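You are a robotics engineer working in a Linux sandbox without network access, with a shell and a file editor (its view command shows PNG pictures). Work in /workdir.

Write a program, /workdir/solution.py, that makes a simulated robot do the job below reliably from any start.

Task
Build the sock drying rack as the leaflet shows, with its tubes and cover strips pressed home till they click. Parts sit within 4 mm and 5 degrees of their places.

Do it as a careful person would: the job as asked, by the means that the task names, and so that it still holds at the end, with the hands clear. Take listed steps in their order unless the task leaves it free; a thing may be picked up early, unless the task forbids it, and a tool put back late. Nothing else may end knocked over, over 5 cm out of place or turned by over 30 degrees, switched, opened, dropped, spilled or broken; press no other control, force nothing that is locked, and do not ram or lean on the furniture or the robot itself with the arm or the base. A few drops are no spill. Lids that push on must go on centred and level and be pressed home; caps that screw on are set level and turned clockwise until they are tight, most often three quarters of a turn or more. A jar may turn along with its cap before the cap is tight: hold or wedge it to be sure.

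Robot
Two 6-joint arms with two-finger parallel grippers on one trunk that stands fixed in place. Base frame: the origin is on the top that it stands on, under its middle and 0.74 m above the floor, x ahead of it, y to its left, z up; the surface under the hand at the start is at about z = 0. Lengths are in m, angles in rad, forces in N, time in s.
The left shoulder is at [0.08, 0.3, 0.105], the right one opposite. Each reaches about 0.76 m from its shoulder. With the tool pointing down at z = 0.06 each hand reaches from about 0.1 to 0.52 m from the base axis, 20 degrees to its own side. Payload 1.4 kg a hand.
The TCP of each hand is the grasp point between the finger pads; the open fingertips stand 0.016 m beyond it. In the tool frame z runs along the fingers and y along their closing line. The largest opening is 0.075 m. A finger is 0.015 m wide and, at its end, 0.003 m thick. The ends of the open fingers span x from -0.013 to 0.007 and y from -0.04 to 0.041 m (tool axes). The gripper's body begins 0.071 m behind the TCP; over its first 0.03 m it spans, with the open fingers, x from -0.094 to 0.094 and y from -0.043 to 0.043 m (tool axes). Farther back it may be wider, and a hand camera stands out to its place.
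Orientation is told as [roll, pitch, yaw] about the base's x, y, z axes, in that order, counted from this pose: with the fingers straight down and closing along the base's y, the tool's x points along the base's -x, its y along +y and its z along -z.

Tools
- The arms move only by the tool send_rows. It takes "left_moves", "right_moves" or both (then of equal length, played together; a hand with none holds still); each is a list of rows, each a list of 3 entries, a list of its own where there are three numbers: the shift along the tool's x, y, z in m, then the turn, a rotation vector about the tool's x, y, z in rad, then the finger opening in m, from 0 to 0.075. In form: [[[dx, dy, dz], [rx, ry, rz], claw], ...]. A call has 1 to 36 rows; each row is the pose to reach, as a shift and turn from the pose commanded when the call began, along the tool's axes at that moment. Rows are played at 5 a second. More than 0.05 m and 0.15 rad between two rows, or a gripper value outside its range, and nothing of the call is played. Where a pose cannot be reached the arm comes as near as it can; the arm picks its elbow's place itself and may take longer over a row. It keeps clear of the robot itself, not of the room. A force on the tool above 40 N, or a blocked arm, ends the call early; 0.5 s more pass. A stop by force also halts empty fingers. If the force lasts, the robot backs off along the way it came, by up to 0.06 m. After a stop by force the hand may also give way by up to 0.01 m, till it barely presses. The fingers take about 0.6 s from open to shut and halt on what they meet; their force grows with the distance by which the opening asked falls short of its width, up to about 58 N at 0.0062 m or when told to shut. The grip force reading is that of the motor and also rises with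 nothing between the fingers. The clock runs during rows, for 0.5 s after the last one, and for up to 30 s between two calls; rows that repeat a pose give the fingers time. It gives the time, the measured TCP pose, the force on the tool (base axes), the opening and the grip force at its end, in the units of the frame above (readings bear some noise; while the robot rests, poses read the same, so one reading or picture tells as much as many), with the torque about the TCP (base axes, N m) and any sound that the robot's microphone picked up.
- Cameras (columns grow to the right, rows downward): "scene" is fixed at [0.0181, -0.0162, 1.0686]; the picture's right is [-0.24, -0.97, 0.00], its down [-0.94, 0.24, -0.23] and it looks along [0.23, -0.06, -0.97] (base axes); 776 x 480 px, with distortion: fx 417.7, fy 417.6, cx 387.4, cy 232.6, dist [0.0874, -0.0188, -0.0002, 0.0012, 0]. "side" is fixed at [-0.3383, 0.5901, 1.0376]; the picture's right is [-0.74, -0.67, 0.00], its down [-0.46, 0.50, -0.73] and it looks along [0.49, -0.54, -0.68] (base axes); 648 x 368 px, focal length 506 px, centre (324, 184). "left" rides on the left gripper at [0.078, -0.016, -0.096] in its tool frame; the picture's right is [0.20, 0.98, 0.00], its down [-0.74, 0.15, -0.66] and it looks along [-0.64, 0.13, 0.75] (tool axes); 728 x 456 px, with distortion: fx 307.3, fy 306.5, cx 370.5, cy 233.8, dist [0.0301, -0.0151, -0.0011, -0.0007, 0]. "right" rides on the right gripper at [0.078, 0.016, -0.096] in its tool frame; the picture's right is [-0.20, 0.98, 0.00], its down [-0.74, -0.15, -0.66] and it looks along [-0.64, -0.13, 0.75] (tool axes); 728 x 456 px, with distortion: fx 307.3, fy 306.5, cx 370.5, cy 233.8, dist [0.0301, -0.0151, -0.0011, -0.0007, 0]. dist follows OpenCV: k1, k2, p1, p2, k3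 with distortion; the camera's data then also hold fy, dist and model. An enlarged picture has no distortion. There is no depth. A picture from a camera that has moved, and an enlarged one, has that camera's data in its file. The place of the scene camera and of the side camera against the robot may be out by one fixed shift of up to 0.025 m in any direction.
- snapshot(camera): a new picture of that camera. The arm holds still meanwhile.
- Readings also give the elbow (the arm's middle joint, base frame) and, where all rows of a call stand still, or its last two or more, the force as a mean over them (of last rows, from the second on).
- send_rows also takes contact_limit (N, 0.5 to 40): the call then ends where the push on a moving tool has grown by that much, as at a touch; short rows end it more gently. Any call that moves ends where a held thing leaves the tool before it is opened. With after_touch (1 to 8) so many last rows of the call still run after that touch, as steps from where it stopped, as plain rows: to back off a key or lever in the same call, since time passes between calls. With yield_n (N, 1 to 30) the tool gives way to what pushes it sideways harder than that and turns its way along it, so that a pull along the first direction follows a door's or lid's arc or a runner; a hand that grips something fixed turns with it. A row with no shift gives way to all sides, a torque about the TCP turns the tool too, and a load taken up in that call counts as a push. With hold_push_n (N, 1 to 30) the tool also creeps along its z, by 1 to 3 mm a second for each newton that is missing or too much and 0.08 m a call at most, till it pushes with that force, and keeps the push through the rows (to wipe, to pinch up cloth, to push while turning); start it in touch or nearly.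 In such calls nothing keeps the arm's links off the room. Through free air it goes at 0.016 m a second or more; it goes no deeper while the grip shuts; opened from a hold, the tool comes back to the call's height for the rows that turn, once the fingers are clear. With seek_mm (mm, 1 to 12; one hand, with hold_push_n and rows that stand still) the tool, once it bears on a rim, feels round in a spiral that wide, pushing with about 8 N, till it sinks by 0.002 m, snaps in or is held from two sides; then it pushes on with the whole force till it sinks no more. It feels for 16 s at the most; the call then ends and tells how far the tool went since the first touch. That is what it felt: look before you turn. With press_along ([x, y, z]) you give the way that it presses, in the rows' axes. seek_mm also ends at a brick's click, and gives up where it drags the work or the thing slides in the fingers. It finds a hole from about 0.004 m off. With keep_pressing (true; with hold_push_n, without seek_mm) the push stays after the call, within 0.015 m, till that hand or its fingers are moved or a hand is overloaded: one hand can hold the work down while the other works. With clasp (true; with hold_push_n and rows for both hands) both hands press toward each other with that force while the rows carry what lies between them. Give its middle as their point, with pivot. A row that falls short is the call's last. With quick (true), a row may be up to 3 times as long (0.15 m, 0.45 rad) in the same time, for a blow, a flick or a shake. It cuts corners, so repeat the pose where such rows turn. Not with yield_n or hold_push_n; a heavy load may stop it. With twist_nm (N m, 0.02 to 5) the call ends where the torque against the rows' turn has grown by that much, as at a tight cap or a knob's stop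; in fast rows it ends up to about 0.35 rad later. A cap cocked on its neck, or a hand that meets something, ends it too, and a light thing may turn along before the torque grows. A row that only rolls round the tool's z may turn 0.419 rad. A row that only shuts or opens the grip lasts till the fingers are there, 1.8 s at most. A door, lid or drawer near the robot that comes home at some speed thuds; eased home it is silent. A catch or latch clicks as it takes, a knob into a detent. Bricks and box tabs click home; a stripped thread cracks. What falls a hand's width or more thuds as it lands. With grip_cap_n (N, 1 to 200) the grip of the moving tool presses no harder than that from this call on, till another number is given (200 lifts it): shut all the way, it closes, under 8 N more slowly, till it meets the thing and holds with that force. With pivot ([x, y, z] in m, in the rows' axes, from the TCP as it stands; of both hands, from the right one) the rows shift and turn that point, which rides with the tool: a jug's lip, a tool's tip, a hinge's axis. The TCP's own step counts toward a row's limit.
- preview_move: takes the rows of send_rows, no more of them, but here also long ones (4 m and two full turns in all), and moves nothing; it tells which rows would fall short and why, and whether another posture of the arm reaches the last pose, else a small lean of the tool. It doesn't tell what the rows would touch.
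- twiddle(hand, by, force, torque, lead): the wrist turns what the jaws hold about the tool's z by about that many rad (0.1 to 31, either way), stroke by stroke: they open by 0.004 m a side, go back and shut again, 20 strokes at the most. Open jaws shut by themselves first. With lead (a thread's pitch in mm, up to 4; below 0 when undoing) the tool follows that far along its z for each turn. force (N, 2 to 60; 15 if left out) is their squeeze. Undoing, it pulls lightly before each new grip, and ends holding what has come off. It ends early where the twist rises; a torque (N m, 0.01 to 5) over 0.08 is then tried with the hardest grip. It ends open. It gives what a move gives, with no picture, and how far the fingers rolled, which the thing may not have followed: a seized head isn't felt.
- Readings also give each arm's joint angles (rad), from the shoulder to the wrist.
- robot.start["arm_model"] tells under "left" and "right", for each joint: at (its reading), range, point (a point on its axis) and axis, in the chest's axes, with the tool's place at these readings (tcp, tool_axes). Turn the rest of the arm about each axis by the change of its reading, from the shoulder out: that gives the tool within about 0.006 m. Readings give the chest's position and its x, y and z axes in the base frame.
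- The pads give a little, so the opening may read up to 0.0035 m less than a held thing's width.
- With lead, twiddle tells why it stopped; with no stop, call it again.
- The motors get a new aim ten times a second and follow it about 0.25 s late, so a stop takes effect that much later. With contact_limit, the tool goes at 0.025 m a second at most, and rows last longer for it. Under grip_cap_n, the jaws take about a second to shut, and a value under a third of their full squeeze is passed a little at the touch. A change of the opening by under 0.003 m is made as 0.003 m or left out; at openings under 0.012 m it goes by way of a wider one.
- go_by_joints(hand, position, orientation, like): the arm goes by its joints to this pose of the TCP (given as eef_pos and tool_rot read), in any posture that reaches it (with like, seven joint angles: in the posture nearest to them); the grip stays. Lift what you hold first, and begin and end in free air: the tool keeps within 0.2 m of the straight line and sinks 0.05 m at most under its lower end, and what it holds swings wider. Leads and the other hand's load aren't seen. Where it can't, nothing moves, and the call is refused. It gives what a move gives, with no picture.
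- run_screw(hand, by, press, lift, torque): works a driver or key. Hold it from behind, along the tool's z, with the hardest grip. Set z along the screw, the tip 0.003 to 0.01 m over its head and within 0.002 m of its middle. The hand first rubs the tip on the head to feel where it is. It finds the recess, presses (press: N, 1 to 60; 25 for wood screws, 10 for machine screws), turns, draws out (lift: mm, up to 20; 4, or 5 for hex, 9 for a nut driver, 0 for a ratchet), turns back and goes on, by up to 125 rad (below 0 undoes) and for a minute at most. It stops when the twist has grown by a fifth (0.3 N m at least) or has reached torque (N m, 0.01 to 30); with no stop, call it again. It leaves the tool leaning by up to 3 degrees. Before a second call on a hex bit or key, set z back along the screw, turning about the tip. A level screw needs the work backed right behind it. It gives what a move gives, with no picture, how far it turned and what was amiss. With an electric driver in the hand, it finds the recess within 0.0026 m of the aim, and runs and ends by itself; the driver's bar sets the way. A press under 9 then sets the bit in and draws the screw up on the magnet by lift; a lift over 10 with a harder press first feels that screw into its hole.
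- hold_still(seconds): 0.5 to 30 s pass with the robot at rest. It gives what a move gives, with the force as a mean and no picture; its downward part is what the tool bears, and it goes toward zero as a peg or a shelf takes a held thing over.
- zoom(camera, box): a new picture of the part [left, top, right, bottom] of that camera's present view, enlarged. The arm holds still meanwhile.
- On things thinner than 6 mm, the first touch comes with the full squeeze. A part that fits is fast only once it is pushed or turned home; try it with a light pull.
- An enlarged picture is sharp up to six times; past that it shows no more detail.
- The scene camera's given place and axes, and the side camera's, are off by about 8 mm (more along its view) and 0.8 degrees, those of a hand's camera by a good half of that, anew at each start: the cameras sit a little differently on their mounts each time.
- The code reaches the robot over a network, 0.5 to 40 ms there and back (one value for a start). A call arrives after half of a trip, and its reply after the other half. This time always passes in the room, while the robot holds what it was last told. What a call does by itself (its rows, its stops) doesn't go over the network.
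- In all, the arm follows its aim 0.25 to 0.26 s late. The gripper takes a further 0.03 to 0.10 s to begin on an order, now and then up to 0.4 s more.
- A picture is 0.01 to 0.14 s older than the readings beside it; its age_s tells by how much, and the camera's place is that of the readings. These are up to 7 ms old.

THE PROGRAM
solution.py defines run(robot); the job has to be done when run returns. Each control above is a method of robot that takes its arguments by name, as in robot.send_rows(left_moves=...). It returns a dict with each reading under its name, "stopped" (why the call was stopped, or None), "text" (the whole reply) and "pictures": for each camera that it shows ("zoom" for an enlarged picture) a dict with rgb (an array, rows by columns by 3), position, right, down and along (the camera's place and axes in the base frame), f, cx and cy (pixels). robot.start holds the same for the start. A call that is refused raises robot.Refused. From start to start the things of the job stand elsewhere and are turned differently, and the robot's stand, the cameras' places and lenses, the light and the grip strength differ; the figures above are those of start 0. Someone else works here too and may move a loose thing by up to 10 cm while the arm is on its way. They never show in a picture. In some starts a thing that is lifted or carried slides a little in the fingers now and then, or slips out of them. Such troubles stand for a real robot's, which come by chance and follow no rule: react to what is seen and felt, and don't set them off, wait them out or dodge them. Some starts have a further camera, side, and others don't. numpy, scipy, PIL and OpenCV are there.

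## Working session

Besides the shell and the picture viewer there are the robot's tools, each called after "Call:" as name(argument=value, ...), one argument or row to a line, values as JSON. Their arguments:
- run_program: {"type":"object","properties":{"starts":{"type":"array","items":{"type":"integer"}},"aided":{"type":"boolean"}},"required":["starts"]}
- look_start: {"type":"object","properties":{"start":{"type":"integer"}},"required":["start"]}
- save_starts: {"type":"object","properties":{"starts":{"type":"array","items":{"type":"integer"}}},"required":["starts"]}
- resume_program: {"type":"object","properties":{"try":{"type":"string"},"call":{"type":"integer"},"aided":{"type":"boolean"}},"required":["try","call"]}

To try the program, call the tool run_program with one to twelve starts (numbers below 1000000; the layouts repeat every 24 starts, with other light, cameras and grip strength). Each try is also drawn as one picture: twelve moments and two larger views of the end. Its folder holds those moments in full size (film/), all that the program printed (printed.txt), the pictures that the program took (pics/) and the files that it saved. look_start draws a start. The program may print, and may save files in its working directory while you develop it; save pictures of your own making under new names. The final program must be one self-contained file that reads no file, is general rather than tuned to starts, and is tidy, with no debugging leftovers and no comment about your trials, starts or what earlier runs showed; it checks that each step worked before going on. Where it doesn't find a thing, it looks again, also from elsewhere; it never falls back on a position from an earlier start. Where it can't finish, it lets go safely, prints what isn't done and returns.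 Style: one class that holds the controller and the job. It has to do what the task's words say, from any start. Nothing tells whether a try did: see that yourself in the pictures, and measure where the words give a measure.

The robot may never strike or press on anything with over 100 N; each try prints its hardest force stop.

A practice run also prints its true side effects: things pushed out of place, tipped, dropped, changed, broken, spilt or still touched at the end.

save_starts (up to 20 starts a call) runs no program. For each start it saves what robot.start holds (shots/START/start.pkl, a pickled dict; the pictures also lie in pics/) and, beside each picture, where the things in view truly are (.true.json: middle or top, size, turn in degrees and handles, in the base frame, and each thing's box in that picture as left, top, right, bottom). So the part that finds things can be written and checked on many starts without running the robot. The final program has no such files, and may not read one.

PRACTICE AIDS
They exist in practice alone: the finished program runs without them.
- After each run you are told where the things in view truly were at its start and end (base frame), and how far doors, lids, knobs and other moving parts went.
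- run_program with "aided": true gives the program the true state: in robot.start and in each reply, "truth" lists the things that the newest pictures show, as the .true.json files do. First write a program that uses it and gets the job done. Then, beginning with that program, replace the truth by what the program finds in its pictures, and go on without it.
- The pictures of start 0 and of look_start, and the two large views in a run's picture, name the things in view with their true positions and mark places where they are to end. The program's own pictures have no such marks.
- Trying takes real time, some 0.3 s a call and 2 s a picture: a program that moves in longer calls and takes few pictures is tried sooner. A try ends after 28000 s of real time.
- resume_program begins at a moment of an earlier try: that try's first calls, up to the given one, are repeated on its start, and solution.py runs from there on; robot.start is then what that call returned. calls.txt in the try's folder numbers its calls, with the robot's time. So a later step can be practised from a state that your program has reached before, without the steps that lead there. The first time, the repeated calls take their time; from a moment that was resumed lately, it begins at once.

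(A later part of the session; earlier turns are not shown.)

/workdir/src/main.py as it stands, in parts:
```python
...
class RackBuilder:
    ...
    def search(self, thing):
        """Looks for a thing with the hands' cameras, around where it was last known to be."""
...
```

```bash
cd /workdir && cat src/plan.py
```

```text
# ---------------------------------------------------------------- planning

def chain(*beads):
    """Spheres (x, y, z, radius); between two given ones comes the count of steps from one to the next."""
    steps = [np.linspace(a, b, count + 1)[1:] for a, count, b in zip(beads[::2], beads[1::2], beads[2::2])]
    return np.vstack([beads[0], *steps])


def bar_grasps(height, offsets):
    """Tool poses across a lying bar, and how awkward each is."""
    offset, tilt = (grid.ravel() for grid in np.meshgrid(offsets, np.radians(np.arange(-30, 46, 7.5))))
    poses = shifted(np.outer(offset, EX) + height * UP) @ turned(1, -tilt) @ TOOL_DOWN
    return poses, ((offset - 0.01) / 0.06) ** 2 + (tilt / 0.7) ** 2


def side_grasps(middle, height, offsets):
    """The same across a bar that lies on its side, facing either end."""
    poses, awkward = bar_grasps(height, offsets)
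    return shifted(middle * UP) @ turned(0, np.pi / 2) @ either_way(2, poses), np.tile(awkward, 2)


def tube_grasps(heights, tilts, short=0.0):
    """Tool poses on a standing tube, with the TCP so much short of its axis, and how awkward each is."""
    height, tilt = (grid.ravel() for grid in np.meshgrid(heights, np.radians(tilts)))
    poses = shifted(np.outer(height, UP) - np.outer(short * np.sign(tilt), EX)) @ turned(1, -tilt) @ TOOL_DOWN
    return poses, ((height - 0.085) / 0.06) ** 2 + ((np.abs(tilt) - 0.6) / 0.5) ** 2


def with_makeshifts(usual, makeshifts):
    """Adds grasps that are meant for a part which has fallen."""
    return np.concatenate([usual[0], makeshifts[0]]), np.r_[usual[1], makeshifts[1] + 25]


def fingertip_poses():
    """Tool poses that put the lowest corner of the shut fingertips on a spot."""
    tilt, roll = (np.radians(grid.ravel()) for grid in np.meshgrid(np.arange(5, 56, 5), np.arange(-135, 181, 45)))
    corners = np.outer(0.0015 + 0.004 * np.cos(roll), EX) + 0.0145 * UP
    return turned(1, -tilt) @ TOOL_DOWN @ turned(2, roll) @ shifted(-corners), (tilt / 0.6) ** 2 + (roll / 3) ** 2


def either_way(axis, turns):
    """The given turns of a part, each also with its ends swapped about that axis."""
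    return np.concatenate([turns, turned(axis, np.pi) @ turns])


def handling(widths, opening, depth, grasps, alike, beads, ends, leeway=(0,)):
    """How a kind of part is handled: `widths` are the gaps of a grip along its y and its z, `depth` is how far it
    goes into its seat, `alike` are the turns that leave it looking the same, and `leeway` the steps by which
    the hand may be askew where reach is short."""
    return SimpleNamespace(widths=widths, opening=opening, depth=depth, grasps=grasps[0], awkward=grasps[1],
                           alike=alike, beads=np.vstack(beads), ends=np.array(ends, float), leeway=np.array(leeway))


SPINS = np.radians(np.arange(0, 360, 12))
LEEWAY = range(-4, 5)
ALONG_BAR = np.linspace(-0.08, 0.08, 9)
TUBE_GRASPS = with_makeshifts(tube_grasps((0.085, 0.1, 0.12, 0.14), np.arange(15, 70, 9)),
                              tube_grasps((0.09, 0.115, 0.14), (-90, -75, -60, -47, 60, 70, 80, 90), 0.0085))
RAIL_GRASPS = with_makeshifts(bar_grasps(0.033, ALONG_BAR), side_grasps(0.028, 0.007, (-0.034, 0, 0.034)))
ROD_GRASPS = with_makeshifts(bar_grasps(0.006, (-0.085, -0.06, -0.03, 0, 0.03, 0.06, 0.085)),
                             bar_grasps(0.0095, (-0.085, -0.04, 0, 0.04, 0.085)))
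STRIP_GRASPS = with_makeshifts(bar_grasps(0.0175, ALONG_BAR), side_grasps(STRIP_TOP / 2, 0.0175, ALONG_BAR[::2]))
HANDLING = {
    "tube": handling((0.016, 0.016), 0.046, 0.028, TUBE_GRASPS, either_way(0, turned(2, SPINS)),
                     [chain((0, 0, 0.008, TUBE_R), 9, (0, 0, 0.152, TUBE_R))], [(0, 0, 0), (0, 0, 0.06)]),
    "rail": handling((0.02, 0.022), 0.042, 0.017, RAIL_GRASPS, either_way(2, [np.eye(4)]),
                     [chain((-0.1, 0, 0.029, 0.012), 12, (0.1, 0, 0.029, 0.012)),
                      chain((-SOCKET_Y, 0, 0.012, 0.014), 1, (SOCKET_Y, 0, 0.012, 0.014))],
                     [(-SOCKET_Y, 0, 0), (SOCKET_Y, 0, 0)], LEEWAY),
    "rod": handling((0.01, 0.01), 0.028, 0.012, ROD_GRASPS, either_way(2, turned(0, SPINS)),
                    [chain((-0.126, 0, 0, 0.006), 18, (0.126, 0, 0, 0.006))], [(-SOCKET_X, 0, 0), (SOCKET_X, 0, 0)]),
    "strip": handling((0.02, 0.01), 0.042, 0.008, STRIP_GRASPS, either_way(2, [np.eye(4)]),
                      [chain((-0.103, y, 0.005, 0.005), 12, (0.103, y, 0.005, 0.005)) for y in (-0.005, 0.005)],
                      [(-PEG_X, 0, 0), (PEG_X, 0, 0)], LEEWAY)}
HANDLING["tube"].alike[len(SPINS):, 2, 3] = TUBE_LENGTH
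HANDLING["spot"] = handling((0, 0), 0, 0.006, fingertip_poses(), turned(2, SPINS), [(0, 0, 0.005, 0)], [(0, 0, 0)])
HOVER = 0.008  # gap under a part while it is lined up with its seat
LEAST_OUTREACH = 0.045
SLANTS = (0, 0.07, 0.14, 0.21, 0.28)
PRESSES = (14, 22, 28, 34)  # N, tried in turn till a part clicks

LINK_BEADS = {1: chain((0, 0, 0.19, 0.038), 2, (0, 0, 0.27, 0.045)),
              2: chain((-0.03, 0, 0.02, 0.07), 1, (-0.06, 0, 0.1, 0.04), 3, (-0.06, 0, 0.245, 0.045)),
              3: chain((-0.02, 0, 0.07, 0.06))}
PALM_BEADS = np.vstack([chain((-0.05, 0, -0.18, 0.045), 2, (-0.05, 0, -0.11, 0.042))]
                       + [chain((-0.084, y, -0.076, 0.016), 3, (-0.004, y, -0.076, 0.016)) for y in (-0.032, 0, 0.032)])
FINGER_BEADS = chain((-0.002, 0, -0.05, 0.0105), 4, (0.004, 0, -0.014, 0.0035), 4, (0.005, 0, 0.013, 0.002), 1,
                     (-0.003, 0, 0.013, 0.002), 4, (-0.025, 0, -0.016, 0.003), 3, (-0.045, 0, -0.043, 0.008), 3,
                     (-0.088, 0, -0.059, 0.009))


def arm_beads(arm, q, gap, load=None):
    """Centres and radii of spheres that fill an arm in the postures q; `load` holds more, in the tool's frame."""
    fingers = [FINGER_BEADS + np.outer(gap / 2 + FINGER_BEADS[:, 3], (0, side, 0, 0)) for side in (-1, 1)]
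    eye = arm.camera.local[:3, 3]
    camera = chain((0, eye[1], -0.116, 0.013), 2, (0.05, eye[1], -0.116, 0.013), 1, (*(eye + (0.009, 0, -0.011)), 0.03))
    sets = [*LINK_BEADS.items(), (6, np.vstack([PALM_BEADS, camera, *fingers]))] + ([] if load is None else [(6, load)])
    frames = true_frames(arm.hand, arm.errors, q)
    centres = [beads[..., :3] @ frames[:, link, :3, :3].transpose(0, 2, 1) + frames[:, link, None, :3, 3]
               for link, beads in sets]
    radii = [beads.reshape(-1, *beads.shape[-2:])[0, :, 3] for _, beads in sets]
    return np.float32(np.concatenate(centres, 1)), np.float32(np.concatenate(radii))


def load_beads(kind, grasps):
    """The spheres of a held part in the tool's frame."""
    beads = HANDLING[kind].beads
    placed = np.c_[beads[:, :3], np.ones(len(beads))] @ np.swapaxes(inv(grasps), -1, -2)
    placed[..., 3] = beads[:, 3]
    return placed


def obstacles_of(things, other_arm=None):
    """The rounded boxes that an arm has to keep clear of."""
    boxes = [(where(thing) @ shifted(row[:3]), row[3:]) for thing in things for row in thing.shape.bulk]
    if other_arm:
        centres, radii = arm_beads(other_arm, other_arm.q[None], 0)
        boxes += [(shifted(centre), (0, 0, 0, r + 0.035)) for centre, r in zip(centres[0], radii) if r > 0.02]
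        boxes += [(where(other_arm.tool) @ shifted((-0.04, 0, -0.04)), (0.05, 0.05, 0.05, 0.02))]
    frames, sizes = np.float32(inv([T for T, _ in boxes])), np.float32([size for _, size in boxes])
    return SimpleNamespace(turns=frames[:, :3, :3].transpose(1, 2, 0).copy(), shifts=frames[:, :3, 3].T,
                           halves=sizes[:, :3].T, radii=sizes[:, 3])


def distance_to(obstacles, centres, radii):
    """The least distance from each row of spheres to the obstacles."""
    nearest = []
    for points in np.array_split(centres.reshape(-1, 3), 1 + centres.size // 6000):
        squares = sum(np.maximum(np.abs(points @ turn + shift) - half, 0) ** 2
                      for turn, shift, half in zip(obstacles.turns, obstacles.shifts, obstacles.halves))
        nearest.append((np.sqrt(squares) - obstacles.radii).min(1))
    return (np.concatenate(nearest).reshape(centres.shape[:2]) - radii).min(1)


def rest_on(part, bearers, eye):
    """Raises and tilts a fallen part along the line of sight, just enough for it to lie on what is under it."""
    beads = load_beads(part.kind, inv(where(part)))
    close = np.linalg.norm(np.diff(beads, axis=0), axis=1) < 0.02
    beads = np.vstack([beads, *np.linspace(beads[:-1][close], beads[1:][close], 4)])
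    middle = beads[:, :3].mean(0)
    sight = unit(eye - middle)
    lift, tilt = (grid.ravel() for grid in np.meshgrid(np.arange(0, 0.06, 0.002), np.arange(-14, 15) * 0.025))
    moves = np.c_[np.outer(lift, sight), np.outer(tilt, unit(np.cross(sight, beads[1, :3] - beads[0, :3])))]
    moves = shifted(middle) @ untwist(moves) @ shifted(-middle)
    centres = np.array([apply(move, beads[:, :3]) for move in moves])
    sunk = distance_to(obstacles_of(bearers), centres, beads[:, 3]) < -0.004
    best = np.argmin(sunk + lift + 0.05 * np.abs(tilt))
    part.local = shifted(0.003 * UP * bool(lift[best] or tilt[best])) @ moves[best] @ part.local


def surroundings(things, other_arm):
    """The obstacles for an arm, and those of them that are no part of the robot."""
    obstacles = obstacles_of(things, other_arm)
    obstacles.outer = obstacles_of([thing for thing in things if thing.kind != "body"])
    return obstacles


def clearance(arm, q, gap, load, obstacles):
    """The least distance, in each posture, to the obstacles and from the hand to the upper arm.
    Near the shoulder the arm strays little, so a distance there counts threefold."""
    shoulder = true_frames(arm.hand, arm.errors, q)[:, None, 1, :3]
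    root = distance_to(obstacles.outer, shoulder[..., 3] + np.linspace(0.05, 0.17, 6)[:, None] * shoulder[..., 2], 0.035)
    centres, radii = arm_beads(arm, q, gap, load)
    upper, hand = slice(len(LINK_BEADS[1])), slice(sum(map(len, LINK_BEADS.values())), None)
    own = np.linalg.norm(centres[:, hand, None] - centres[:, None, upper], axis=3) - radii[hand, None] - radii[upper]
    return np.min([distance_to(obstacles, centres, radii), own.min((1, 2)), 3 * root], 0)


GUARDED = obstacles_of([make_thing("guard", np.eye(4))])


def guard_clearance(arm, q):
    """How far postures are from those that the robot refuses as too near to its own body."""
    beads = np.array([(-0.037, 0, -0.075, 0.08), (0.085, arm.camera.local[1, 3], -0.111, 0.03),
                      (-0.002, -0.039, -0.008, 0.032), (-0.002, 0.039, -0.008, 0.032)])
    frames = shifted(ARM_FOOT[arm.hand]) @ link_frames(q)
    centres = beads[:, :3] @ frames[:, 6, :3, :3].transpose(0, 2, 1) + frames[:, 6, None, :3, 3]
    upper_arm = np.linspace(frames[:, 1, :3, 3], frames[:, 2, :3, 3], 9, axis=1)
    own = np.linalg.norm(centres[:, None] - upper_arm[:, :, None], axis=3) - beads[:, 3] - 0.03
    return np.minimum(distance_to(GUARDED, centres, beads[:, 3]), own.min((1, 2)))


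def outreach(q):
    """How far the wrist stands out from the arm's upright axis; near it, the arm's yaw is ill defined."""
    wrist = link_frames(q)[..., 4, :, 3]
    return wrist[..., 0] * np.cos(q[..., 0]) + wrist[..., 1] * np.sin(q[..., 0])


def posture(arm, T):
    return motor_angles(arm.hand, arm.errors, T @ inv(arm.bias))


def easy_posture(arm, T):
    """Postures that bring the TCP to T, with the fingers swung outward as far as the wrist's limit demands."""
    T = T.copy()
    out = T[..., :3, 3] - T[..., :3, :3] @ TCP_OFFSET - ARM_FOOT[arm.hand]
    yaw = np.arctan2(out[..., 1], out[..., 0])
    for _ in range(9):
        q = posture(arm, T)
        excess = np.nan_to_num(np.maximum(q[..., 3] - Q_HIGH[3], (Q_LOW[2] - q[..., 2]) / 3) + 0.04, nan=0.15)
        if np.all(excess < 0.002):
            break
        swing = turned(2, yaw) @ turned(1, -0.8 * np.clip(excess, 0, 0.25)) @ turned(2, -yaw)
        T[..., :3, :3] = (swing @ T)[..., :3, :3]
    return q


def stations(kind, T):
    """Where the tool passes when it takes or sets down a part at T: empty, there, hovering, and clear above."""
    depth = HANDLING[kind].depth
    lean = T[..., 2:3, 1]
    between_fingers = unit(UP - lean * T[..., :3, 1] - lean ** 2 * T[..., :3, 2])
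    away = T @ shifted((0, 0, -0.055)) if kind == "tube" else shifted(0.045 * between_fingers) @ T
    return away, T, shifted((depth + HOVER) * UP) @ T, shifted((depth + 0.035) * UP) @ T


def press_offset(arm, q, point, force, slant=0.0):
    """By how much the motors' aim has to lead the posture q for the tool to press down at a point.
    With a slant, that share of the force goes outward, away from the arm's foot."""
    outward = turned(2, q[..., 0])[..., :3, 0]
    push = force * (slant * outward - UP)[..., None, :]
    return joint_torques(true_frames(arm.hand, arm.errors, q), point, push) * (1 / STIFFNESS + ERROR_MEAN[6:12])


def press_costs(arm, q):
    """For each slant: how hard it is to press from the postures q; inf where the robot would not take such an aim."""
    tips, costs = true_frames(arm.hand, arm.errors, q)[:, 6, :3, 3], []
    for slant in SLANTS:
        aim = q + press_offset(arm, q, tips, PRESSES[-2], slant)
        taken = (headroom(aim) > 0) & (outreach(aim) > 0.7 * LEAST_OUTREACH) & (guard_clearance(arm, aim) > 0.008)
        costs.append(np.where(taken, (np.abs(aim - q)[:, 3:].max(1) / 0.35) ** 2 + 15 * slant, np.inf))
    return np.array(costs)


def visit_costs(arm, kind, poses, grasps, obstacles, seating):
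    """How hard it is to take or seat a part at poses, given in rows with one for each grasp; inf if impossible."""
    T = (poses @ grasps).reshape(-1, 4, 4)
    costs = np.full(len(T), np.inf)
    able = np.flatnonzero(headroom(joint_angles(inv(shifted(ARM_FOOT[arm.hand])) @ T)) > -0.1)
    away, at, hover, above = stations(kind, T[able])
    q = np.array([easy_posture(arm, away), posture(arm, at), posture(arm, hover), easy_posture(arm, above)])
    room = headroom(q[1:3]).min(0)
    good = (room > 0.04) & (headroom(q).min(0) > 0.01) & (outreach(q).min(0) > LEAST_OUTREACH)
    able, q, room = able[good], q[:, good], room[good]
    if len(able):
        how, load = HANDLING[kind], load_beads(kind, grasps[able % len(grasps)])
        space = np.min([clearance(arm, q[0], how.opening, None, obstacles) - 0.006,
                        clearance(arm, q[1], how.opening, None, obstacles),
                        clearance(arm, q[3], how.widths[0], load, obstacles) - 0.006], 0)
        stretch = 2 * ramp(q[2, :, 2], 1.0, 0.4) + ramp(np.abs(q[1, :, 4]), 0.7, 1.3) + ramp(outreach(q[1]), 0.13, 0.04)
        guard = np.min([guard_clearance(arm, postures) for postures in q], 0)
        effort = (3 * ramp(space, 0.012, 0) ** 3 + 2 * ramp(room, 0.2, 0.04) ** 2 + 2 * stretch ** 2
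                  + 16 * ramp(guard, 0.035, -0.005) ** 2 + (space < 0.0005) * (50 - 5000 * space))
        costs[able] = np.where((space > -0.0018) & (guard > -0.005), effort, np.inf)
        if seating and kind in ("tube", "spot"):
            costs[able] += np.minimum(press_costs(arm, q[1]).min(0), np.inf if kind == "spot" else 8)
    return costs.reshape(len(poses), -1)


def best_visits(arm, kind, pose, grasps, obstacles, seating=False):
    """For each grasp: the least cost of a visit to a part at that pose, and the turn of the part that gives it.
    Where reach is short, a bar is seated leaning over, or taken askew so that the fingers swing it round."""
    how = HANDLING[kind]
    if seating:
        askew = turned(0, np.outer(0.07 * how.leeway, np.ones(len(grasps))))
    else:
        askew = shifted(grasps[:, :3, 3]) @ turned(2, 0.17 * how.leeway)[:, None] @ shifted(-grasps[:, :3, 3])
    turns = (how.alike[:, None, None] @ askew).reshape(-1, *grasps.shape)
    steps = np.tile(np.abs(how.leeway), len(how.alike))[:, None]
    costs = visit_costs(arm, kind, pose @ turns, grasps, obstacles, seating) + 2 * (steps > 0) + 0.6 * steps ** 2
    return costs.min(0), turns[costs.argmin(0), np.arange(len(grasps))]


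LEVERS = np.array([0.4, 0.4, 0.35, 0.25, 0.2, 0.12])  # m that the hand moves per rad of each joint


def span(a, b):
    return np.linalg.norm((b - a) * LEVERS, axis=-1)


def find_route(start, goal, space_at, rng):
    """Postures from start to goal with free straight moves between them (two random trees), or None."""
    ends = np.array([start, goal])
    least = space_at(ends)
    least = np.minimum(0.7 * least, least - 0.002)

    def free(a, b):
        q = np.linspace(a, b, 2 + int(span(a, b) / 0.012))
        return np.all(space_at(q) >= np.minimum((least + 0.12 * span(ends, q[:, None])).min(1), 0.035))

    trees = [[[start]], [[goal]]]
    route = [start, goal] if free(start, goal) else None
    for attempt in range(1500):
        if route:
            return shorten(route, free, rng)
        side = attempt % 2
        aim = start + rng.uniform() * (goal - start) + rng.normal((0, -0.25, -0.25, 0, 0, 0), 0.25 + attempt / 1500)
        branch = min(trees[side], key=lambda path: span(path[-1], aim))
        step = (aim - branch[-1]) * min(1, rng.uniform(0.03, 0.25) / span(branch[-1], aim))
        node = np.clip(branch[-1] + step, Q_LOW + 0.05, Q_HIGH - 0.05)
        if free(branch[-1], node):
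            trees[side].append(branch + [node])
            other = min(trees[1 - side], key=lambda path: span(path[-1], node))
            if free(node, other[-1]):
                route = (branch + [node] + other[::-1])[::-1 if side else 1]
    return None


def shorten(route, free, rng):
    for _ in range(12):
        i, j = np.sort(rng.integers(len(route), size=2))
        if j > i + 1 and free(route[i], route[j]):
            route = route[:i + 1] + route[j:]
    return route


def paced(a, b, step=0.04):
    """Postures for the rows from a to b, easing in and out, with the tool moving by at most `step` a row."""
    if headroom(b) < -0.2:
        raise RuntimeError("a pose is out of reach")
    for count in range(1, 400):
        share = (1 - np.cos(np.linspace(0, np.pi, count + 1))) / 4 + np.linspace(0, 0.5, count + 1)
        q = a + share[:, None] * (b - a)
        tool = link_frames(q)[:, 6]
        moves = np.linalg.norm(twist(inv(tool[:-1]) @ tool[1:]).reshape(-1, 2, 3), axis=2)
        if np.all(moves < (step, 3.1 * step)) and np.abs(np.diff(q, axis=0)).max() < 4 * step:
            break
    return list(q[1:])
```

```bash
cd /workdir && cat src/dev.py && cat t34.py && cat brief.sh && ls runs | tail -30 | tr '\n' ' '
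```

```text
# ======== dev only
import sys,pickle,time,traceback,os
np.set_printoptions(precision=1,suppress=True,linewidth=170)
DEV=SimpleNamespace(times={},truth=[],n=0,b=None,t=0,calls=0,t0=time.time(),out=open('log.txt','w',buffering=1))
def say(*a): print(f'[{DEV.calls} {DEV.t:.0f}s]',*a,file=DEV.out)
NAMES={'rack base':('base',.017),'notched rail':('rail',.0235),'cover strip':('strip',.005),'drying rod':('rod',0),'upright tube':('tube',.08),'tube holder':('holder',.016)}
def mid(t): return apply(where(t),[0,0,dict(NAMES.values()).get(t.kind,0)])
def versus(t):
    c=[x for x in DEV.truth if NAMES.get(x['name'],'?')[0]==t.kind]
    if not c: return f'{t.kind}@{mid(t)*1000}'
    x=min(c,key=lambda x:np.linalg.norm(x['centre']-mid(t)))
    return f"{t.kind} true {np.array(x['centre'])*1000} tilt {x['tilt']} est-true {(mid(t)-x['centre'])*1000}"
class Spy:
    def __init__(s,r): s.r=r;s.start=r.start;s.Refused=r.Refused
    def __getattr__(s,n):
        def f(**k):
            t=time.time();r=getattr(s.r,n)(**k);e=DEV.times.setdefault(n+k.get('camera',''),[0,0]);e[0]+=1;e[1]+=time.time()-t;DEV.calls+=1;DEV.t=r.get('time',DEV.t)
            if r.get('truth') and r.get('pictures'):
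                DEV.truth=r['truth']+([x for x in DEV.truth if all(x['name']!=y['name'] or np.abs(np.subtract(x['centre'],y['centre'])).max()>.003 for y in r['truth'])] if n=='zoom' else [])
            if r.get('pictures'): os.makedirs('rp',exist_ok=True);pickle.dump((n,k,[{a:b for a,b in p.items() if a!='rgb'} for p in r['pictures'].values()][0],r.get('truth')),open(f'rp/{DEV.calls}.pkl','wb'))
            extra=[l for l in r['text'].split('\n') if l and not l.startswith(('time','left_','right_','chest','taken','left joints allow','right joints allow','stops so far'))]
            if r.get('stopped'): say('STOPPED',r['stopped'])
            if extra and n not in('zoom',): say('TEXT',n,extra)
            return r
        return f
_fit=fit_edges
def fit_edges(views,things,free,occ,rounds=9):
    before=[t.local for t in free];F=_fit(views,things,free,occ,rounds);DEV.n+=1
    os.makedirs('fits',exist_ok=True);tile([draw(F,v) for v in views],min(2,len(views)),f'fits/{DEV.n:03d}.jpg')
    sup={}
    for g in F.groups: sup.setdefault((g.view.camera,),None) if 0 else None
    kinds=sorted({t.kind for t in things})
    say(f'  fit {DEV.n}',' | '.join(c.kind+': '+' '.join('%s %.2f/%d'%(k,*s) for k in kinds for s in[support(F,[t for t in things if t.kind==k],c)] if s[1]) for c in {id(v.camera):v.camera for v in views}.values()))
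    if len(free)<5: say('     ',*[f'{t.kind} {twist(inv(b)@t.local)*1000}' for t,b in zip(free,before)])
    return F
def wrap(name,after=None,before=None):
    f=getattr(RackBuilder,name)
    def g(self,*a,**k):
        if before: before(self,*a,**k)
        r=f(self,*a,**k)
        if after: after(self,r,*a,**k)
        return r
    setattr(RackBuilder,name,g)
def dpose(A,B): return np.r_[B[:3,3]-A[:3,3],twist(B@inv(A))[3:]]*1000
wrap('survey',lambda s,r:[say(versus(t)) for DEV.truth in[s.robot.start.get('truth',[])] for t in s.things] if not s.arms[0].sightings else 0)
wrap('calibrate',lambda s,r,a:say('errors',a.hand,len(a.sightings),a.errors*1000))
wrap('settle',lambda s,r,a,q,*k,**kw:say('settle',dpose(link_frames(q)[6],link_frames(a.q)[6])))
DEV.trail=[]
DEV.joints=open('joints.txt','w',buffering=1)
def played(s,r,a,*k,**kw):
    DEV.trail.append(where(a.tool)[:3,3]);names=[f.name for f in traceback.extract_stack() if f.name not in('g','played')][-3:]
    print(DEV.calls,a.hand,'/'.join(names),a.load.kind if a.load else '-',*np.r_[DEV.q0,a.command-a.sag,a.sag+np.zeros(6),a.q].round(4).tolist(),file=DEV.joints)
wrap('play',played,lambda s,a,*k,**kw:setattr(DEV,'q0',a.q))
wrap('draw_out',lambda s,r,*a:r or say('!! STUCK'))
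wrap('glide',lambda s,r,a,T,*k,**kw:say('glide',dpose(T,where(a.tool)),'F',r[a.hand+'_ft_force'],'gap',a.gap,*(['trail',*[(p-T[:3,3])@T[:3,:3]*1000 for p in DEV.trail]] if kw else [])),lambda *a,**k:DEV.trail.clear())
wrap('press',lambda s,r,a,T,p,f:say('press',f,dpose(T,where(a.tool)),'F',r.get(a.hand+'_mean force')))
_hits=agreement
def agreement(F,t):
    r=_hits(F,t);say('  hits',r);return r
wrap('look',lambda s,r,a,loose=(),*k,**kw:[say('   ',versus(t)) for t in [*loose,a.load] if t and t.shape])
_mis=misplacement
def misplacement(p,T):
    r=_mis(p,T);f=sys._getframe(1).f_code.co_name
    if f!='inspect' or abs(r).max()>.0015: say('misplaced',f,p.kind,r.ravel()*1000)
    return r
_align=align
def align(v,t,m,*a,**k):
    b=m.local;r=_align(v,t,m,*a,**k);d=twist(inv(b)@m.local)*1000
    if r: say('  ALIGN',m.kind,t[0].kind,d)
    return r
wrap('insert',lambda s,r,*a:say('inserted' if r else '!! MISS'))
wrap('post_watcher',lambda s,r,a,t:say('watcher',s.other(a).watching,where(s.other(a).camera)[:3,3]*1000,s.other(a).q))
wrap('pick',before=lambda s,a,p,g:say('==== PICK',a.hand,p.kind,mid(p)*1000,'grasp',g[:3,3]*1000,np.degrees(np.arctan2(g[0,2],-g[2,2])).round()))
wrap('place',lambda s,r,a,t:say('==== PLACED' if s.part.seat else '==== LAID',s.part.kind,apply(inv(where(t)),mid(s.part))*1000),lambda s,a,t:say('==== PLACE',s.part.kind,t.local[:3,3]*1000,where(t)[:3,3]*1000))
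wrap('best_turn',lambda s,r,a,p,T,g,*k:say('turn',np.degrees(Rotation.from_matrix(r[:3,:3]).as_euler('xyz')),'q',(posture(a,T@r@g)*100).round(),'guard',guard_clearance(a,posture(a,T@r@g)[None])*1000))
wrap('lose',before=lambda s,t:say('!! LOSE',t.kind,mid(t)*1000))
wrap('try_out',lambda s,r,t,*a:say('  try',t.kind,round(r[0],2),mid(t)*1000))
wrap('locate',lambda s,r,t,c:say('locate',t.kind,bool(r),versus(t)))
def keep(s,r):
    for t in s.of_kind(s.part.kind): t.seat and say('   ',versus(t))
    dump(s,f'st/{DEV.calls}.pkl')
wrap('inspect',keep)
wrap('recover',before=lambda s,a:a is s.arms[0] and say('!! TROUBLE',traceback.format_exc().strip().split('\n')[-1],'IN',[f.name for f in traceback.extract_tb(sys.exc_info()[2]) if f.name!='g']))
wrap('press_with_fingertips',before=lambda s,t:say('==== PRESS'))
def dump(s,name,extra=None):
    cams=[s.scene]+[a.camera for a in s.arms]+[SimpleNamespace(view=s.outset)]*bool(s.outset);rgb=[c.view.rgb for c in cams]
    for c in cams: c.view.rgb=None
    os.makedirs(name.split('/')[0],exist_ok=True);pickle.dump({**{k:v for k,v in vars(s).items() if k not in('robot','troubles')},'extra':extra},open(name,'wb'))
    for c,x in zip(cams,rgb): c.view.rgb=x
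wrap('look',before=lambda s,a,loose=(),subject=None,sliding=None:dump(s,f'lk/{DEV.calls}.pkl',(a,loose,subject,sliding)))
_run=run;RESUME=None
def run(robot):
    try:
        if RESUME:
            b=RackBuilder.__new__(RackBuilder);vars(b).update(pickle.loads(RESUME));b.robot=Spy(robot);b.troubles=RuntimeError,ValueError,robot.Refused
            for a in b.arms: a.sag=0;a.in_step=False
            b.outset=b.snapshot(b.scene);b.assemble()
        else: _run(Spy(robot))
    except Exception: say(traceback.format_exc());print(traceback.format_exc()[-600:])
    print('real',round(time.time()-DEV.t0),'cpu',round(time.process_time()),{k:(a,round(b)) for k,(a,b) in DEV.times.items()})
# how often a part caught on the rim and whether the wiggle freed it
import re,glob,sys,numpy as np,collections
S=collections.defaultdict(list)
for run in sys.argv[1:]:
  for d in sorted(glob.glob(f'runs/{int(run):03d}_start*')):
    H=[];first=True
    for l in open(d+'/log.txt'):
        m=re.search(r'^\[(\d+).*misplaced height (\w+) \[(.*)\]',l)
        if m: H.append((m[2],np.array(m[3].split(),float).reshape(2,3),m[1]))
        if '==== PICK' in l: first=True
        if 'TROUBLE' in l: H=[]
        if ('inserted' in l or '!! MISS' in l) and H:
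            k=H[0][0];rest={'tube':18,'rail':7,'rod':2,'strip':0}[k]
            if first: S[k].append((H[0][1][:,2].max()>rest+4,'inserted' in l,np.linalg.norm(H[0][1][:,:2],axis=1).max(),d[5:]+':'+H[0][2]))
            H=[];first=False
for k,v in S.items():
    print(k,len(v),'caught',sum(x[0] for x in v),'freed',sum(x[0] and x[1] for x in v),'missed uncaught',sum(not x[0] and not x[1] for x in v))
    print('   freed drift',[round(x[2],1) for x in v if x[0] and x[1]]);print('   missed',[(round(x[2],1),x[3]) for x in v if not x[1]])
#!/bin/bash
# brief.sh RUN : one line of events per start
python3 - $1 <<'P'
import sys,re,glob
for d in sorted(glob.glob(f'/workdir/runs/{int(sys.argv[1]):03d}_start*')):
    out=[];seen=set()
    for l in open(d+'/log.txt'):
        m=re.match(r'\[(\d+) \d+s\] +(.*)',l)
        if not m:
            if 'Error' in l and 'raise' not in l: out.append(l.strip()[:80])
            continue
        n,t=m[1],m[2];w=t.split()
        if t.startswith('==== PICK'): out.append(f'{n}:{w[2][0]}-{w[3]}')
        elif t.startswith('==== PLACED'): out[-1]+='.'
        elif t.startswith('==== LAID'): out.append('laid')
        elif t.startswith('==== PRESS'): out.append('P')
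        elif t.startswith('!! MISS'): out.append('M')
        elif t.startswith('watcher False'): out.append('nw')
        elif t.startswith('!!'): out.append(f'<{n} '+re.sub(r'TROUBLE RuntimeError: |out of reach, approached as far as the arm can: row \d+|IN \[.*','',t[3:])[:70]+'>')
        elif t.startswith('TEXT'):
            for x in eval(t[t.index('['):]):
                k=re.sub(r'[\d.]+','',x)
                if x=='heard: snap': out[-1]+='*'
                elif not re.search('reach|stopped',x) and (k not in seen or 'heard' in x): seen.add(k);out.append(f'<{n} {x[:110]}>')
    print(d.split('/')[-1],' '.join(out))
P
026_start406 026_start407 026_start408 026_start409 026_start410 026_start411 027_start401 027_start403 027_start404 027_start407 027_start412 027_start413 027_start414 027_start415 027_start416 027_start417 027_start418 027_start419 028_start404 028_start419 028_start500 028_start501 028_start502 028_start503 028_start504 028_start505 028_start506 028_start507 028_start508 028_start509 
```

```bash
cd /workdir && cat src/kin.py
```

```text
"""Builds the sock drying rack: four tubes, two rails, six rods and two cover strips, in that order.

All poses are found by fitting edge models of the parts to the pictures. The same fits
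calibrate the cameras and the arms, whose readings alone are too coarse for the push fits.
"""

import contextlib
import itertools
import re
from types import SimpleNamespace

import cv2
import numpy as np
from scipy.optimize import least_squares, linear_sum_assignment
from scipy.spatial import ConvexHull
from scipy.spatial.transform import Rotation

# ---------------------------------------------------------------- poses

EX, EY, UP = np.eye(3)
TOOL_DOWN = np.diag([-1.0, 1.0, -1.0, 1.0])


def unit(v):
    v = np.asarray(v, float)
    return v / np.maximum(np.linalg.norm(v, axis=-1, keepdims=True), 1e-12)


def shifted(offset):
    offset = np.asarray(offset, float)
    T = np.tile(np.eye(4), offset.shape[:-1] + (1, 1))
    T[..., :3, 3] = offset
    return T


def turned(axis, angle):
    """Rotation about coordinate axis 0, 1 or 2, for one angle or an array of them."""
    i, j = (axis + 1) % 3, (axis + 2) % 3
    T = np.tile(np.eye(4), np.shape(angle) + (1, 1))
    T[..., i, i] = T[..., j, j] = np.cos(angle)
    T[..., j, i] = np.sin(angle)
    T[..., i, j] = -T[..., j, i]
    return T


def inv(T):
    return np.linalg.inv(T)


def apply(T, points):
    return np.asarray(points, float) @ T[:3, :3].T + T[:3, 3]


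def twist(T):
    """Shift and rotation vector of a pose, or of an array of poses."""
    return np.concatenate([T[..., :3, 3], Rotation.from_matrix(T[..., :3, :3]).as_rotvec()], -1)


def untwist(v):
    T = shifted(v[..., :3])
    T[..., :3, :3] = Rotation.from_rotvec(v[..., 3:]).as_matrix()
    return T


def heading_of(T):
    return np.arctan2(T[1, 0], T[0, 0])


def levelled(T):
    """The pose with the same place and heading, standing flat on the table."""
    return shifted(T[:3, 3] * (1, 1, 0)) @ turned(2, heading_of(T))


def spread(shift, turn):
    """Standard deviations of a pose, from millimetres and degrees along its own axes."""
    return np.r_[np.broadcast_to(shift, 3) * 1e-3, np.radians(np.broadcast_to(turn, 3))]


def read_pose(reply, hand):
    turn = Rotation.from_euler("xyz", reply[hand + "_tool_rot"]).as_rotvec()
    return untwist(np.r_[reply[hand + "_eef_pos"], turn]) @ TOOL_DOWN


def camera_pose(picture):
    T = shifted(picture["position"])
    T[:3, :3] = np.array([picture["right"], picture["down"], picture["along"]]).T
    return untwist(twist(T))


# ---------------------------------------------------------------- arm model

ARM_FOOT = {"left": (0.06, 0.3, 0.105), "right": (0.06, -0.3, 0.105)}
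JOINT_AXES = (2, 1, 1, 1, 0, 2)  # yaw, shoulder, elbow, wrist pitch, wrist side, roll
JOINT_PLACES = ((0, 0, 0), (0.02, 0, 0), (0, 0, 0.264), (-0.06, 0, 0.245), (0, 0, 0.0741), (0, 0, 0))
TCP_OFFSET = np.array([0.044, 0.0, 0.1661])
Q_LOW = np.array([-2.58, -1.0, 0.4, -1.532, -1.35, -2.055])
Q_HIGH = np.array([2.58, 2.05, 3.0, 1.532, 1.35, 2.055])
FRICTION = np.array([0.008, 0.018, 0.02, 0.02, 0.02, 0.015])  # rad by which a joint stops short
USUAL_SAG = np.array([0, 0.004, 0.005, 0.001, 0.001, 0])  # rad by which it settles below its aim
STIFFNESS = np.array([80.0, 80.0, 80.0, 10.0, 10.0, 10.0])  # N m per rad
MASSES = ((1, 1.47, (0, 0, 0.13)), (2, 0.98, (-0.054, 0, 0.12)), (4, 0.85, (0, 0, -0.01)), (5, 0.6, (0, 0, 0.07)))


def link_frames(q):
    """The frames of the six links and of the tool, relative to the arm's foot."""
    q = np.asarray(q, float)
    frames, T = [], np.eye(4)
    for i, (axis, place) in enumerate(zip(JOINT_AXES, JOINT_PLACES)):
        joint = turned(axis, q[..., i])
        joint[..., :3, 3] = place
        T = T @ joint
        frames.append(T)
    return np.stack(frames + [T @ shifted(TCP_OFFSET)], -3)


def joint_angles(T):
    """The posture for tool poses given relative to the arm's foot; NaN where out of reach."""
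    wrist = T[..., :3, 3] - T[..., :3, :3] @ TCP_OFFSET
    yaw = np.arctan2(wrist[..., 1], wrist[..., 0])
    L = turned(2, -yaw) @ T
    pitch = np.arctan2(L[..., 0, 2], L[..., 2, 2]) % (2 * np.pi)
    out = np.hypot(wrist[..., 0], wrist[..., 1]) - 0.02 - 0.0741 * np.sin(pitch)
    high = wrist[..., 2] - 0.0741 * np.cos(pitch)
    upper, fore = 0.264, np.hypot(0.245, 0.06)
    cosine = (out ** 2 + high ** 2 - upper ** 2 - fore ** 2) / (2 * upper * fore)
    bend = np.where(np.abs(cosine) <= 1, np.arccos(np.clip(cosine, -1, 1)), np.nan)
    shoulder = np.arctan2(out, high) - np.arctan2(fore * np.sin(bend), upper + fore * cosine)
    elbow = bend + np.arctan2(0.06, 0.245)
    return np.stack([yaw, shoulder, elbow, pitch - shoulder - elbow,
                     -np.arcsin(np.clip(L[..., 1, 2], -1, 1)), np.arctan2(L[..., 1, 0], L[..., 1, 1])], -1)


def joint_torques(frames, point, force):
    """What a force at a point asks of each joint."""
    axes = np.stack([frames[..., i, :3, axis] for i, axis in enumerate(JOINT_AXES)], -2)
    return np.sum(axes * np.cross(point[..., None, :] - frames[..., :6, :3, 3], force), -1)


def gravity_torques(q):
    frames = link_frames(q)
    return sum(joint_torques(frames, frames[..., link, :3, :] @ np.r_[centre, 1], -9.81 * mass * UP)
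               * (np.arange(6) <= link) for link, mass, centre in MASSES)


def headroom(q):
    """How far postures are from the nearest joint limit; negative beyond it."""
    return np.nan_to_num(np.minimum(q - Q_LOW, Q_HIGH - q).min(-1), nan=-1.0)


# An arm's errors: joint offsets, sag per N m of gravity, pose of its foot, pose of its tool.
ERROR_MEAN = np.r_[np.zeros(6), 0, 0.001, 0.001, 0.006, 0.006, 0, np.zeros(12)]
ERROR_SPREAD = np.r_[0.012, 0.015, 0.02, 0.03, 0.035, 0.05, 1e-4, 0.001, 0.0015, 0.005, 0.006, 1e-4,
                     spread((20, 20, 3), (0.5, 0.8, 1.2)), spread(1.2, 0.3)]


def true_frames(hand, errors, q):
    """Where the links and the tool really are for motor angles q."""
    offsets, sag, foot, tool = errors.reshape(4, 6)
    frames = shifted(ARM_FOOT[hand]) @ untwist(foot) @ link_frames(q + offsets + sag * gravity_torques(q))
    frames[..., 6, :, :] = frames[..., 6, :, :] @ untwist(tool)
    return frames


def motor_angles(hand, errors, T):
    """The motor angles that really bring the tool to T."""
    offsets, sag, foot, tool = errors.reshape(4, 6)
    q = joint_angles(inv(shifted(ARM_FOOT[hand]) @ untwist(foot)) @ T @ inv(untwist(tool))) - offsets
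    return q - sag * gravity_torques(q)


def fit_arm_errors(hand, sightings):
    """The errors that best explain where the tool was seen in various postures."""
    q, seen, covariance = (np.array(column) for column in zip(*sightings))
    whiten = inv(np.linalg.cholesky(covariance + np.diag(spread(0.5, 0.12) ** 2)))

    def misfit(x):
        model = true_frames(hand, ERROR_MEAN + x * ERROR_SPREAD, q)[:, 6]
        off = np.einsum("nij,nj->ni", whiten, twist(inv(seen) @ model))
        return np.r_[(off / (1 + np.sum(off ** 2, 1, keepdims=True) / 20) ** 0.3).ravel(), x]

    return ERROR_MEAN + least_squares(misfit, np.zeros(24), ftol=1e-4, max_nfev=30).x * ERROR_SPREAD
```

```bash
cd /workdir && head -3 runs/028_start419/joints.txt | cut -c1-250; grep -c . runs/027_start412/joints.txt; cat > t45.py <<'E'
# hover headroom against line-up attempts and outcome
import re,glob,sys,numpy as np
LO=np.array([-2.58,-1.0,0.4,-1.532,-1.35,-2.055]);HI=np.array([2.58,2.05,3.0,1.532,1.35,2.055])
R=[]
for run in sys.argv[1:]:
  for d in sorted(glob.glob(f'runs/{int(run):03d}_start*')):
    J=[(int(w[0]),w[2],np.array(w[4:],float).reshape(4,6)) for w in map(str.split,open(d+'/joints.txt'))]
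    J=[j for j in J if 'line_up' in j[1] or 'settle' in j[1]]
    n=0;H=[]
    for l in open(d+'/log.txt'):
        m=re.search(r'^\[(\d+).*misplaced (\w+) (\w+) \[(.*)\]',l)
        if m and m[2]=='line_up': n+=1;call=int(m[1]);k=m[3];off=np.linalg.norm(np.array(m[4].split(),float).reshape(2,3)[:,:2],axis=1).max()
        if m and m[2]=='height': H.append(np.array(m[4].split(),float).reshape(2,3))
        if 'TROUBLE' in l: n=0;H=[]
        if ('inserted' in l or '!! MISS' in l) and n:
            q=[j for j in J if j[0]<=call][-1][2][1]
            R.append((k,np.minimum(q-LO,HI-q).min(),n,'inserted' in l,off,np.linalg.norm(H[0][:,:2],axis=1).max()));n=0;H=[]
for k in('tube','rail','rod','strip'):
  for a,b in((-1,.02),(.02,.05),(.05,.08),(.08,.12),(.12,.2),(.2,9)):
    v=[r for r in R if r[0]==k and a<=r[1]<b]
    if v: print(k,a,b,'n',len(v),'attempts %.1f'%np.mean([r[2] for r in v]),'miss',sum(not r[3] for r in v),'off %.1f'%np.mean([r[4] for r in v]),'drift %.1f'%np.mean([r[5] for r in v]))
E
python3 t45.py 27 28
```

```text
1 left rise/glide/_dropping - -0.0117 0.4332 1.3299 1.3802 0.018 -0.0167 -0.0117 0.1224 0.997 1.4572 0.018 -0.0167 0.0 0.0 0.0 0.0 0.0 0.0 -0.0117 0.1034 1.0174 1.4324 0.0185 -0.0172
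2 right rise/glide/_dropping - 0.0096 0.4449 1.2897 1.4161 -0.019 -0.0024 0.0096 0.0826 1.0038 1.4488 -0.0189 -0.0024 0.0 0.0 0.0 0.0 0.0 0.0 0.0086 0.1043 1.0115 1.4448 -0.0193 -0.002
4 left park/travel/_dropping - -0.0115 0.1043 1.0159 1.434 0.0192 -0.0163 2.3 0.146 0.945 1.399 -0.001 0.0 0.0 0.004 0.005 0.001 0.001 0.0 2.2942 0.1243 0.9726 1.4077 0.0004 -0.0062
333
tube -1 0.02 n 2 attempts 4.0 miss 1 off 0.6 drift 4.1
tube 0.08 0.12 n 1 attempts 1.0 miss 0 off 0.8 drift 0.3
tube 0.12 0.2 n 4 attempts 1.8 miss 0 off 0.9 drift 1.6
tube 0.2 9 n 88 attempts 2.6 miss 1 off 1.0 drift 1.2
rail -1 0.02 n 4 attempts 4.8 miss 2 off 2.6 drift 2.8
rail 0.02 0.05 n 2 attempts 2.0 miss 0 off 0.7 drift 0.7
rail 0.08 0.12 n 5 attempts 3.0 miss 0 off 0.9 drift 1.0
rail 0.12 0.2 n 9 attempts 2.1 miss 0 off 0.7 drift 0.7
rail 0.2 9 n 26 attempts 2.2 miss 0 off 0.9 drift 0.7
rod 0.12 0.2 n 24 attempts 2.4 miss 0 off 1.5 drift 0.9
rod 0.2 9 n 111 attempts 2.2 miss 4 off 1.0 drift 0.9
strip -1 0.02 n 3 attempts 4.3 miss 3 off 11.0 drift 11.7
strip 0.02 0.05 n 6 attempts 4.3 miss 6 off 10.6 drift 12.4
strip 0.05 0.08 n 6 attempts 2.0 miss 3 off 7.5 drift 5.5
strip 0.08 0.12 n 14 attempts 2.4 miss 8 off 6.6 drift 6.4
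strip 0.12 0.2 n 16 attempts 2.4 miss 8 off 5.5 drift 5.7
strip 0.2 9 n 24 attempts 2.5 miss 2 off 0.8 drift 0.8
```

```bash
cd /workdir && sed -i 's/axis=1).max()));n=0/axis=1).max(),d[5:]+":"+str(call)));n=0/' t45.py && cat >> t45.py <<'E'
print([(r[0],r[6][:3]+r[6][9:],round(r[1],2),round(r[4],1),round(r[5],1)) for r in R if not r[3] and not r[6].startswith('027_start419')])
E
python3 t45.py 27 28 | tail -1 | sed 's/np.float64//g; s/[()]//g'
```

```text
['rod', '027401:418', 0.88, 0.8, 1.6, 'rod', '027401:439', 0.88, 1.0, 2.2, 'rod', '027401:464', 0.89, 1.2, 0.5, 'tube', '028419:219', 0.0, 0.6, 4.7, 'rail', '028419:342', 0.0, 2.6, 4.2, 'rail', '028419:373', 0.0, 3.3, 5.1, 'tube', '028500:129', 0.31, 7.2, 7.1, 'rod', '028505:679', 0.2, 1.1, 2.5, 'strip', '028505:801', 0.1, 0.6, 1.4, 'strip', '028505:828', 0.11, 0.9, 1.7, 'strip', '028505:851', 0.1, 0.4, 1.4, 'strip', '028505:980', 0.2, 1.0, 0.6, 'strip', '028505:996', 0.19, 0.7, 2.1, 'strip', '028505:1020', 0.19, 0.8, 0.4, 'strip', '028505:1132', 0.2, 0.5, 0.9, 'strip', '028505:1152', 0.19, 0.3, 1.0, 'strip', '028505:1180', 0.19, 0.7, 0.9]
```

```bash
cd /workdir && grep -n "move" mock.py | head -20; cat mk2.sh; cat sub.py; cat exp/drop.py; cat resume.sh
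```

```text
1:# crude offline stand-in for the robot (logic smoke test): mock.py S [fault ...]; faults: slide:N drop:N move:N (N = pick number)
93:                if f'move:{m.picks}' in m.faults: m.base.local=shifted((.03,.02,0))@m.base.local@turned(2,.1);[put(x,where(x.seat),None,None) for x in m.W if x.seat]
#!/bin/bash
# mk2.sh "S faults" "S faults" : two mock runs side by side
cd /workdir; rm -rf runs/000_*; ./mk.sh dev >/dev/null
timeout 560 python3 mock.py $1 > /tmp/m1.txt 2>&1 & timeout 560 python3 mock.py $2 > /tmp/m2.txt 2>&1; wait
tail -qn 4 /tmp/m1.txt /tmp/m2.txt | cut -c1-160; ./brief.sh 0 | cut -c1-1200
def sub(f,*pairs):
    p=f'/workdir/src/{f}.py';s=open(p).read()
    for a,b in zip(pairs[::2],pairs[1::2]):
        assert s.count(a)==1,(s.count(a),a)
        s=s.replace(a,b)
    open(p,'w').write(s)
# dev only: lets go of parts on purpose, to practise the recovery
_S=int(re.search(r'start(\d+)',os.getcwd())[1]);_R=np.random.default_rng(_S)
PLAN={'tube':[[2],[],[3],[]][_S%4],'rail':[[],[1],[],[2]][_S%4],'rod':[[3],[5],[1],[6]][_S%4],'strip':[[1],[2],[2],[1]][_S%4]}
DEV.seen={};DEV.due=None
if _S//100!=5: PLAN={k:[] for k in PLAN}
def _note(s,r,a,p,g):
    L=DEV.seen.setdefault(p.kind,[])
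    if p.serial not in L:
        L.append(p.serial)
        if len(L) in PLAN[p.kind]: DEV.due=_R.choice(['glide','glide','travel'])
wrap('take_hold',_note)
_play=RackBuilder.play
def _dropping(s,a,ps,opening=None):
    if a.load and DEV.due==sys._getframe(1).f_code.co_name:
        DEV.due=None;ps=list(ps)[:max(1,int(len(ps)*_R.uniform(.5,1)))];_play(s,a,ps);say('!! DROP',a.load.kind,mid(a.load)*1000)
        _play(s,a,[ps[-1]]*3,HANDLING[a.load.kind].widths[0]+.012);return _play(s,a,[ps[-1]]*3,0)
    return _play(s,a,ps,opening)
RackBuilder.play=_dropping
#!/bin/bash
# resume.sh RUN START CALL [extra] : builds a dev solution that goes on from the saved state
cd /workdir; python3 -c "
import zlib,base64
print('import zlib,base64\nRESUME=zlib.decompress(base64.b64decode(%r))'%base64.b64encode(zlib.compress(open('runs/%03d_start$2/st/$3.pkl'%$1,'rb').read())));print('DEV.calls=$3;SERIALS=itertools.count(1000)')" > exp/state.py; ./mk.sh dev exp/state.py $4
```

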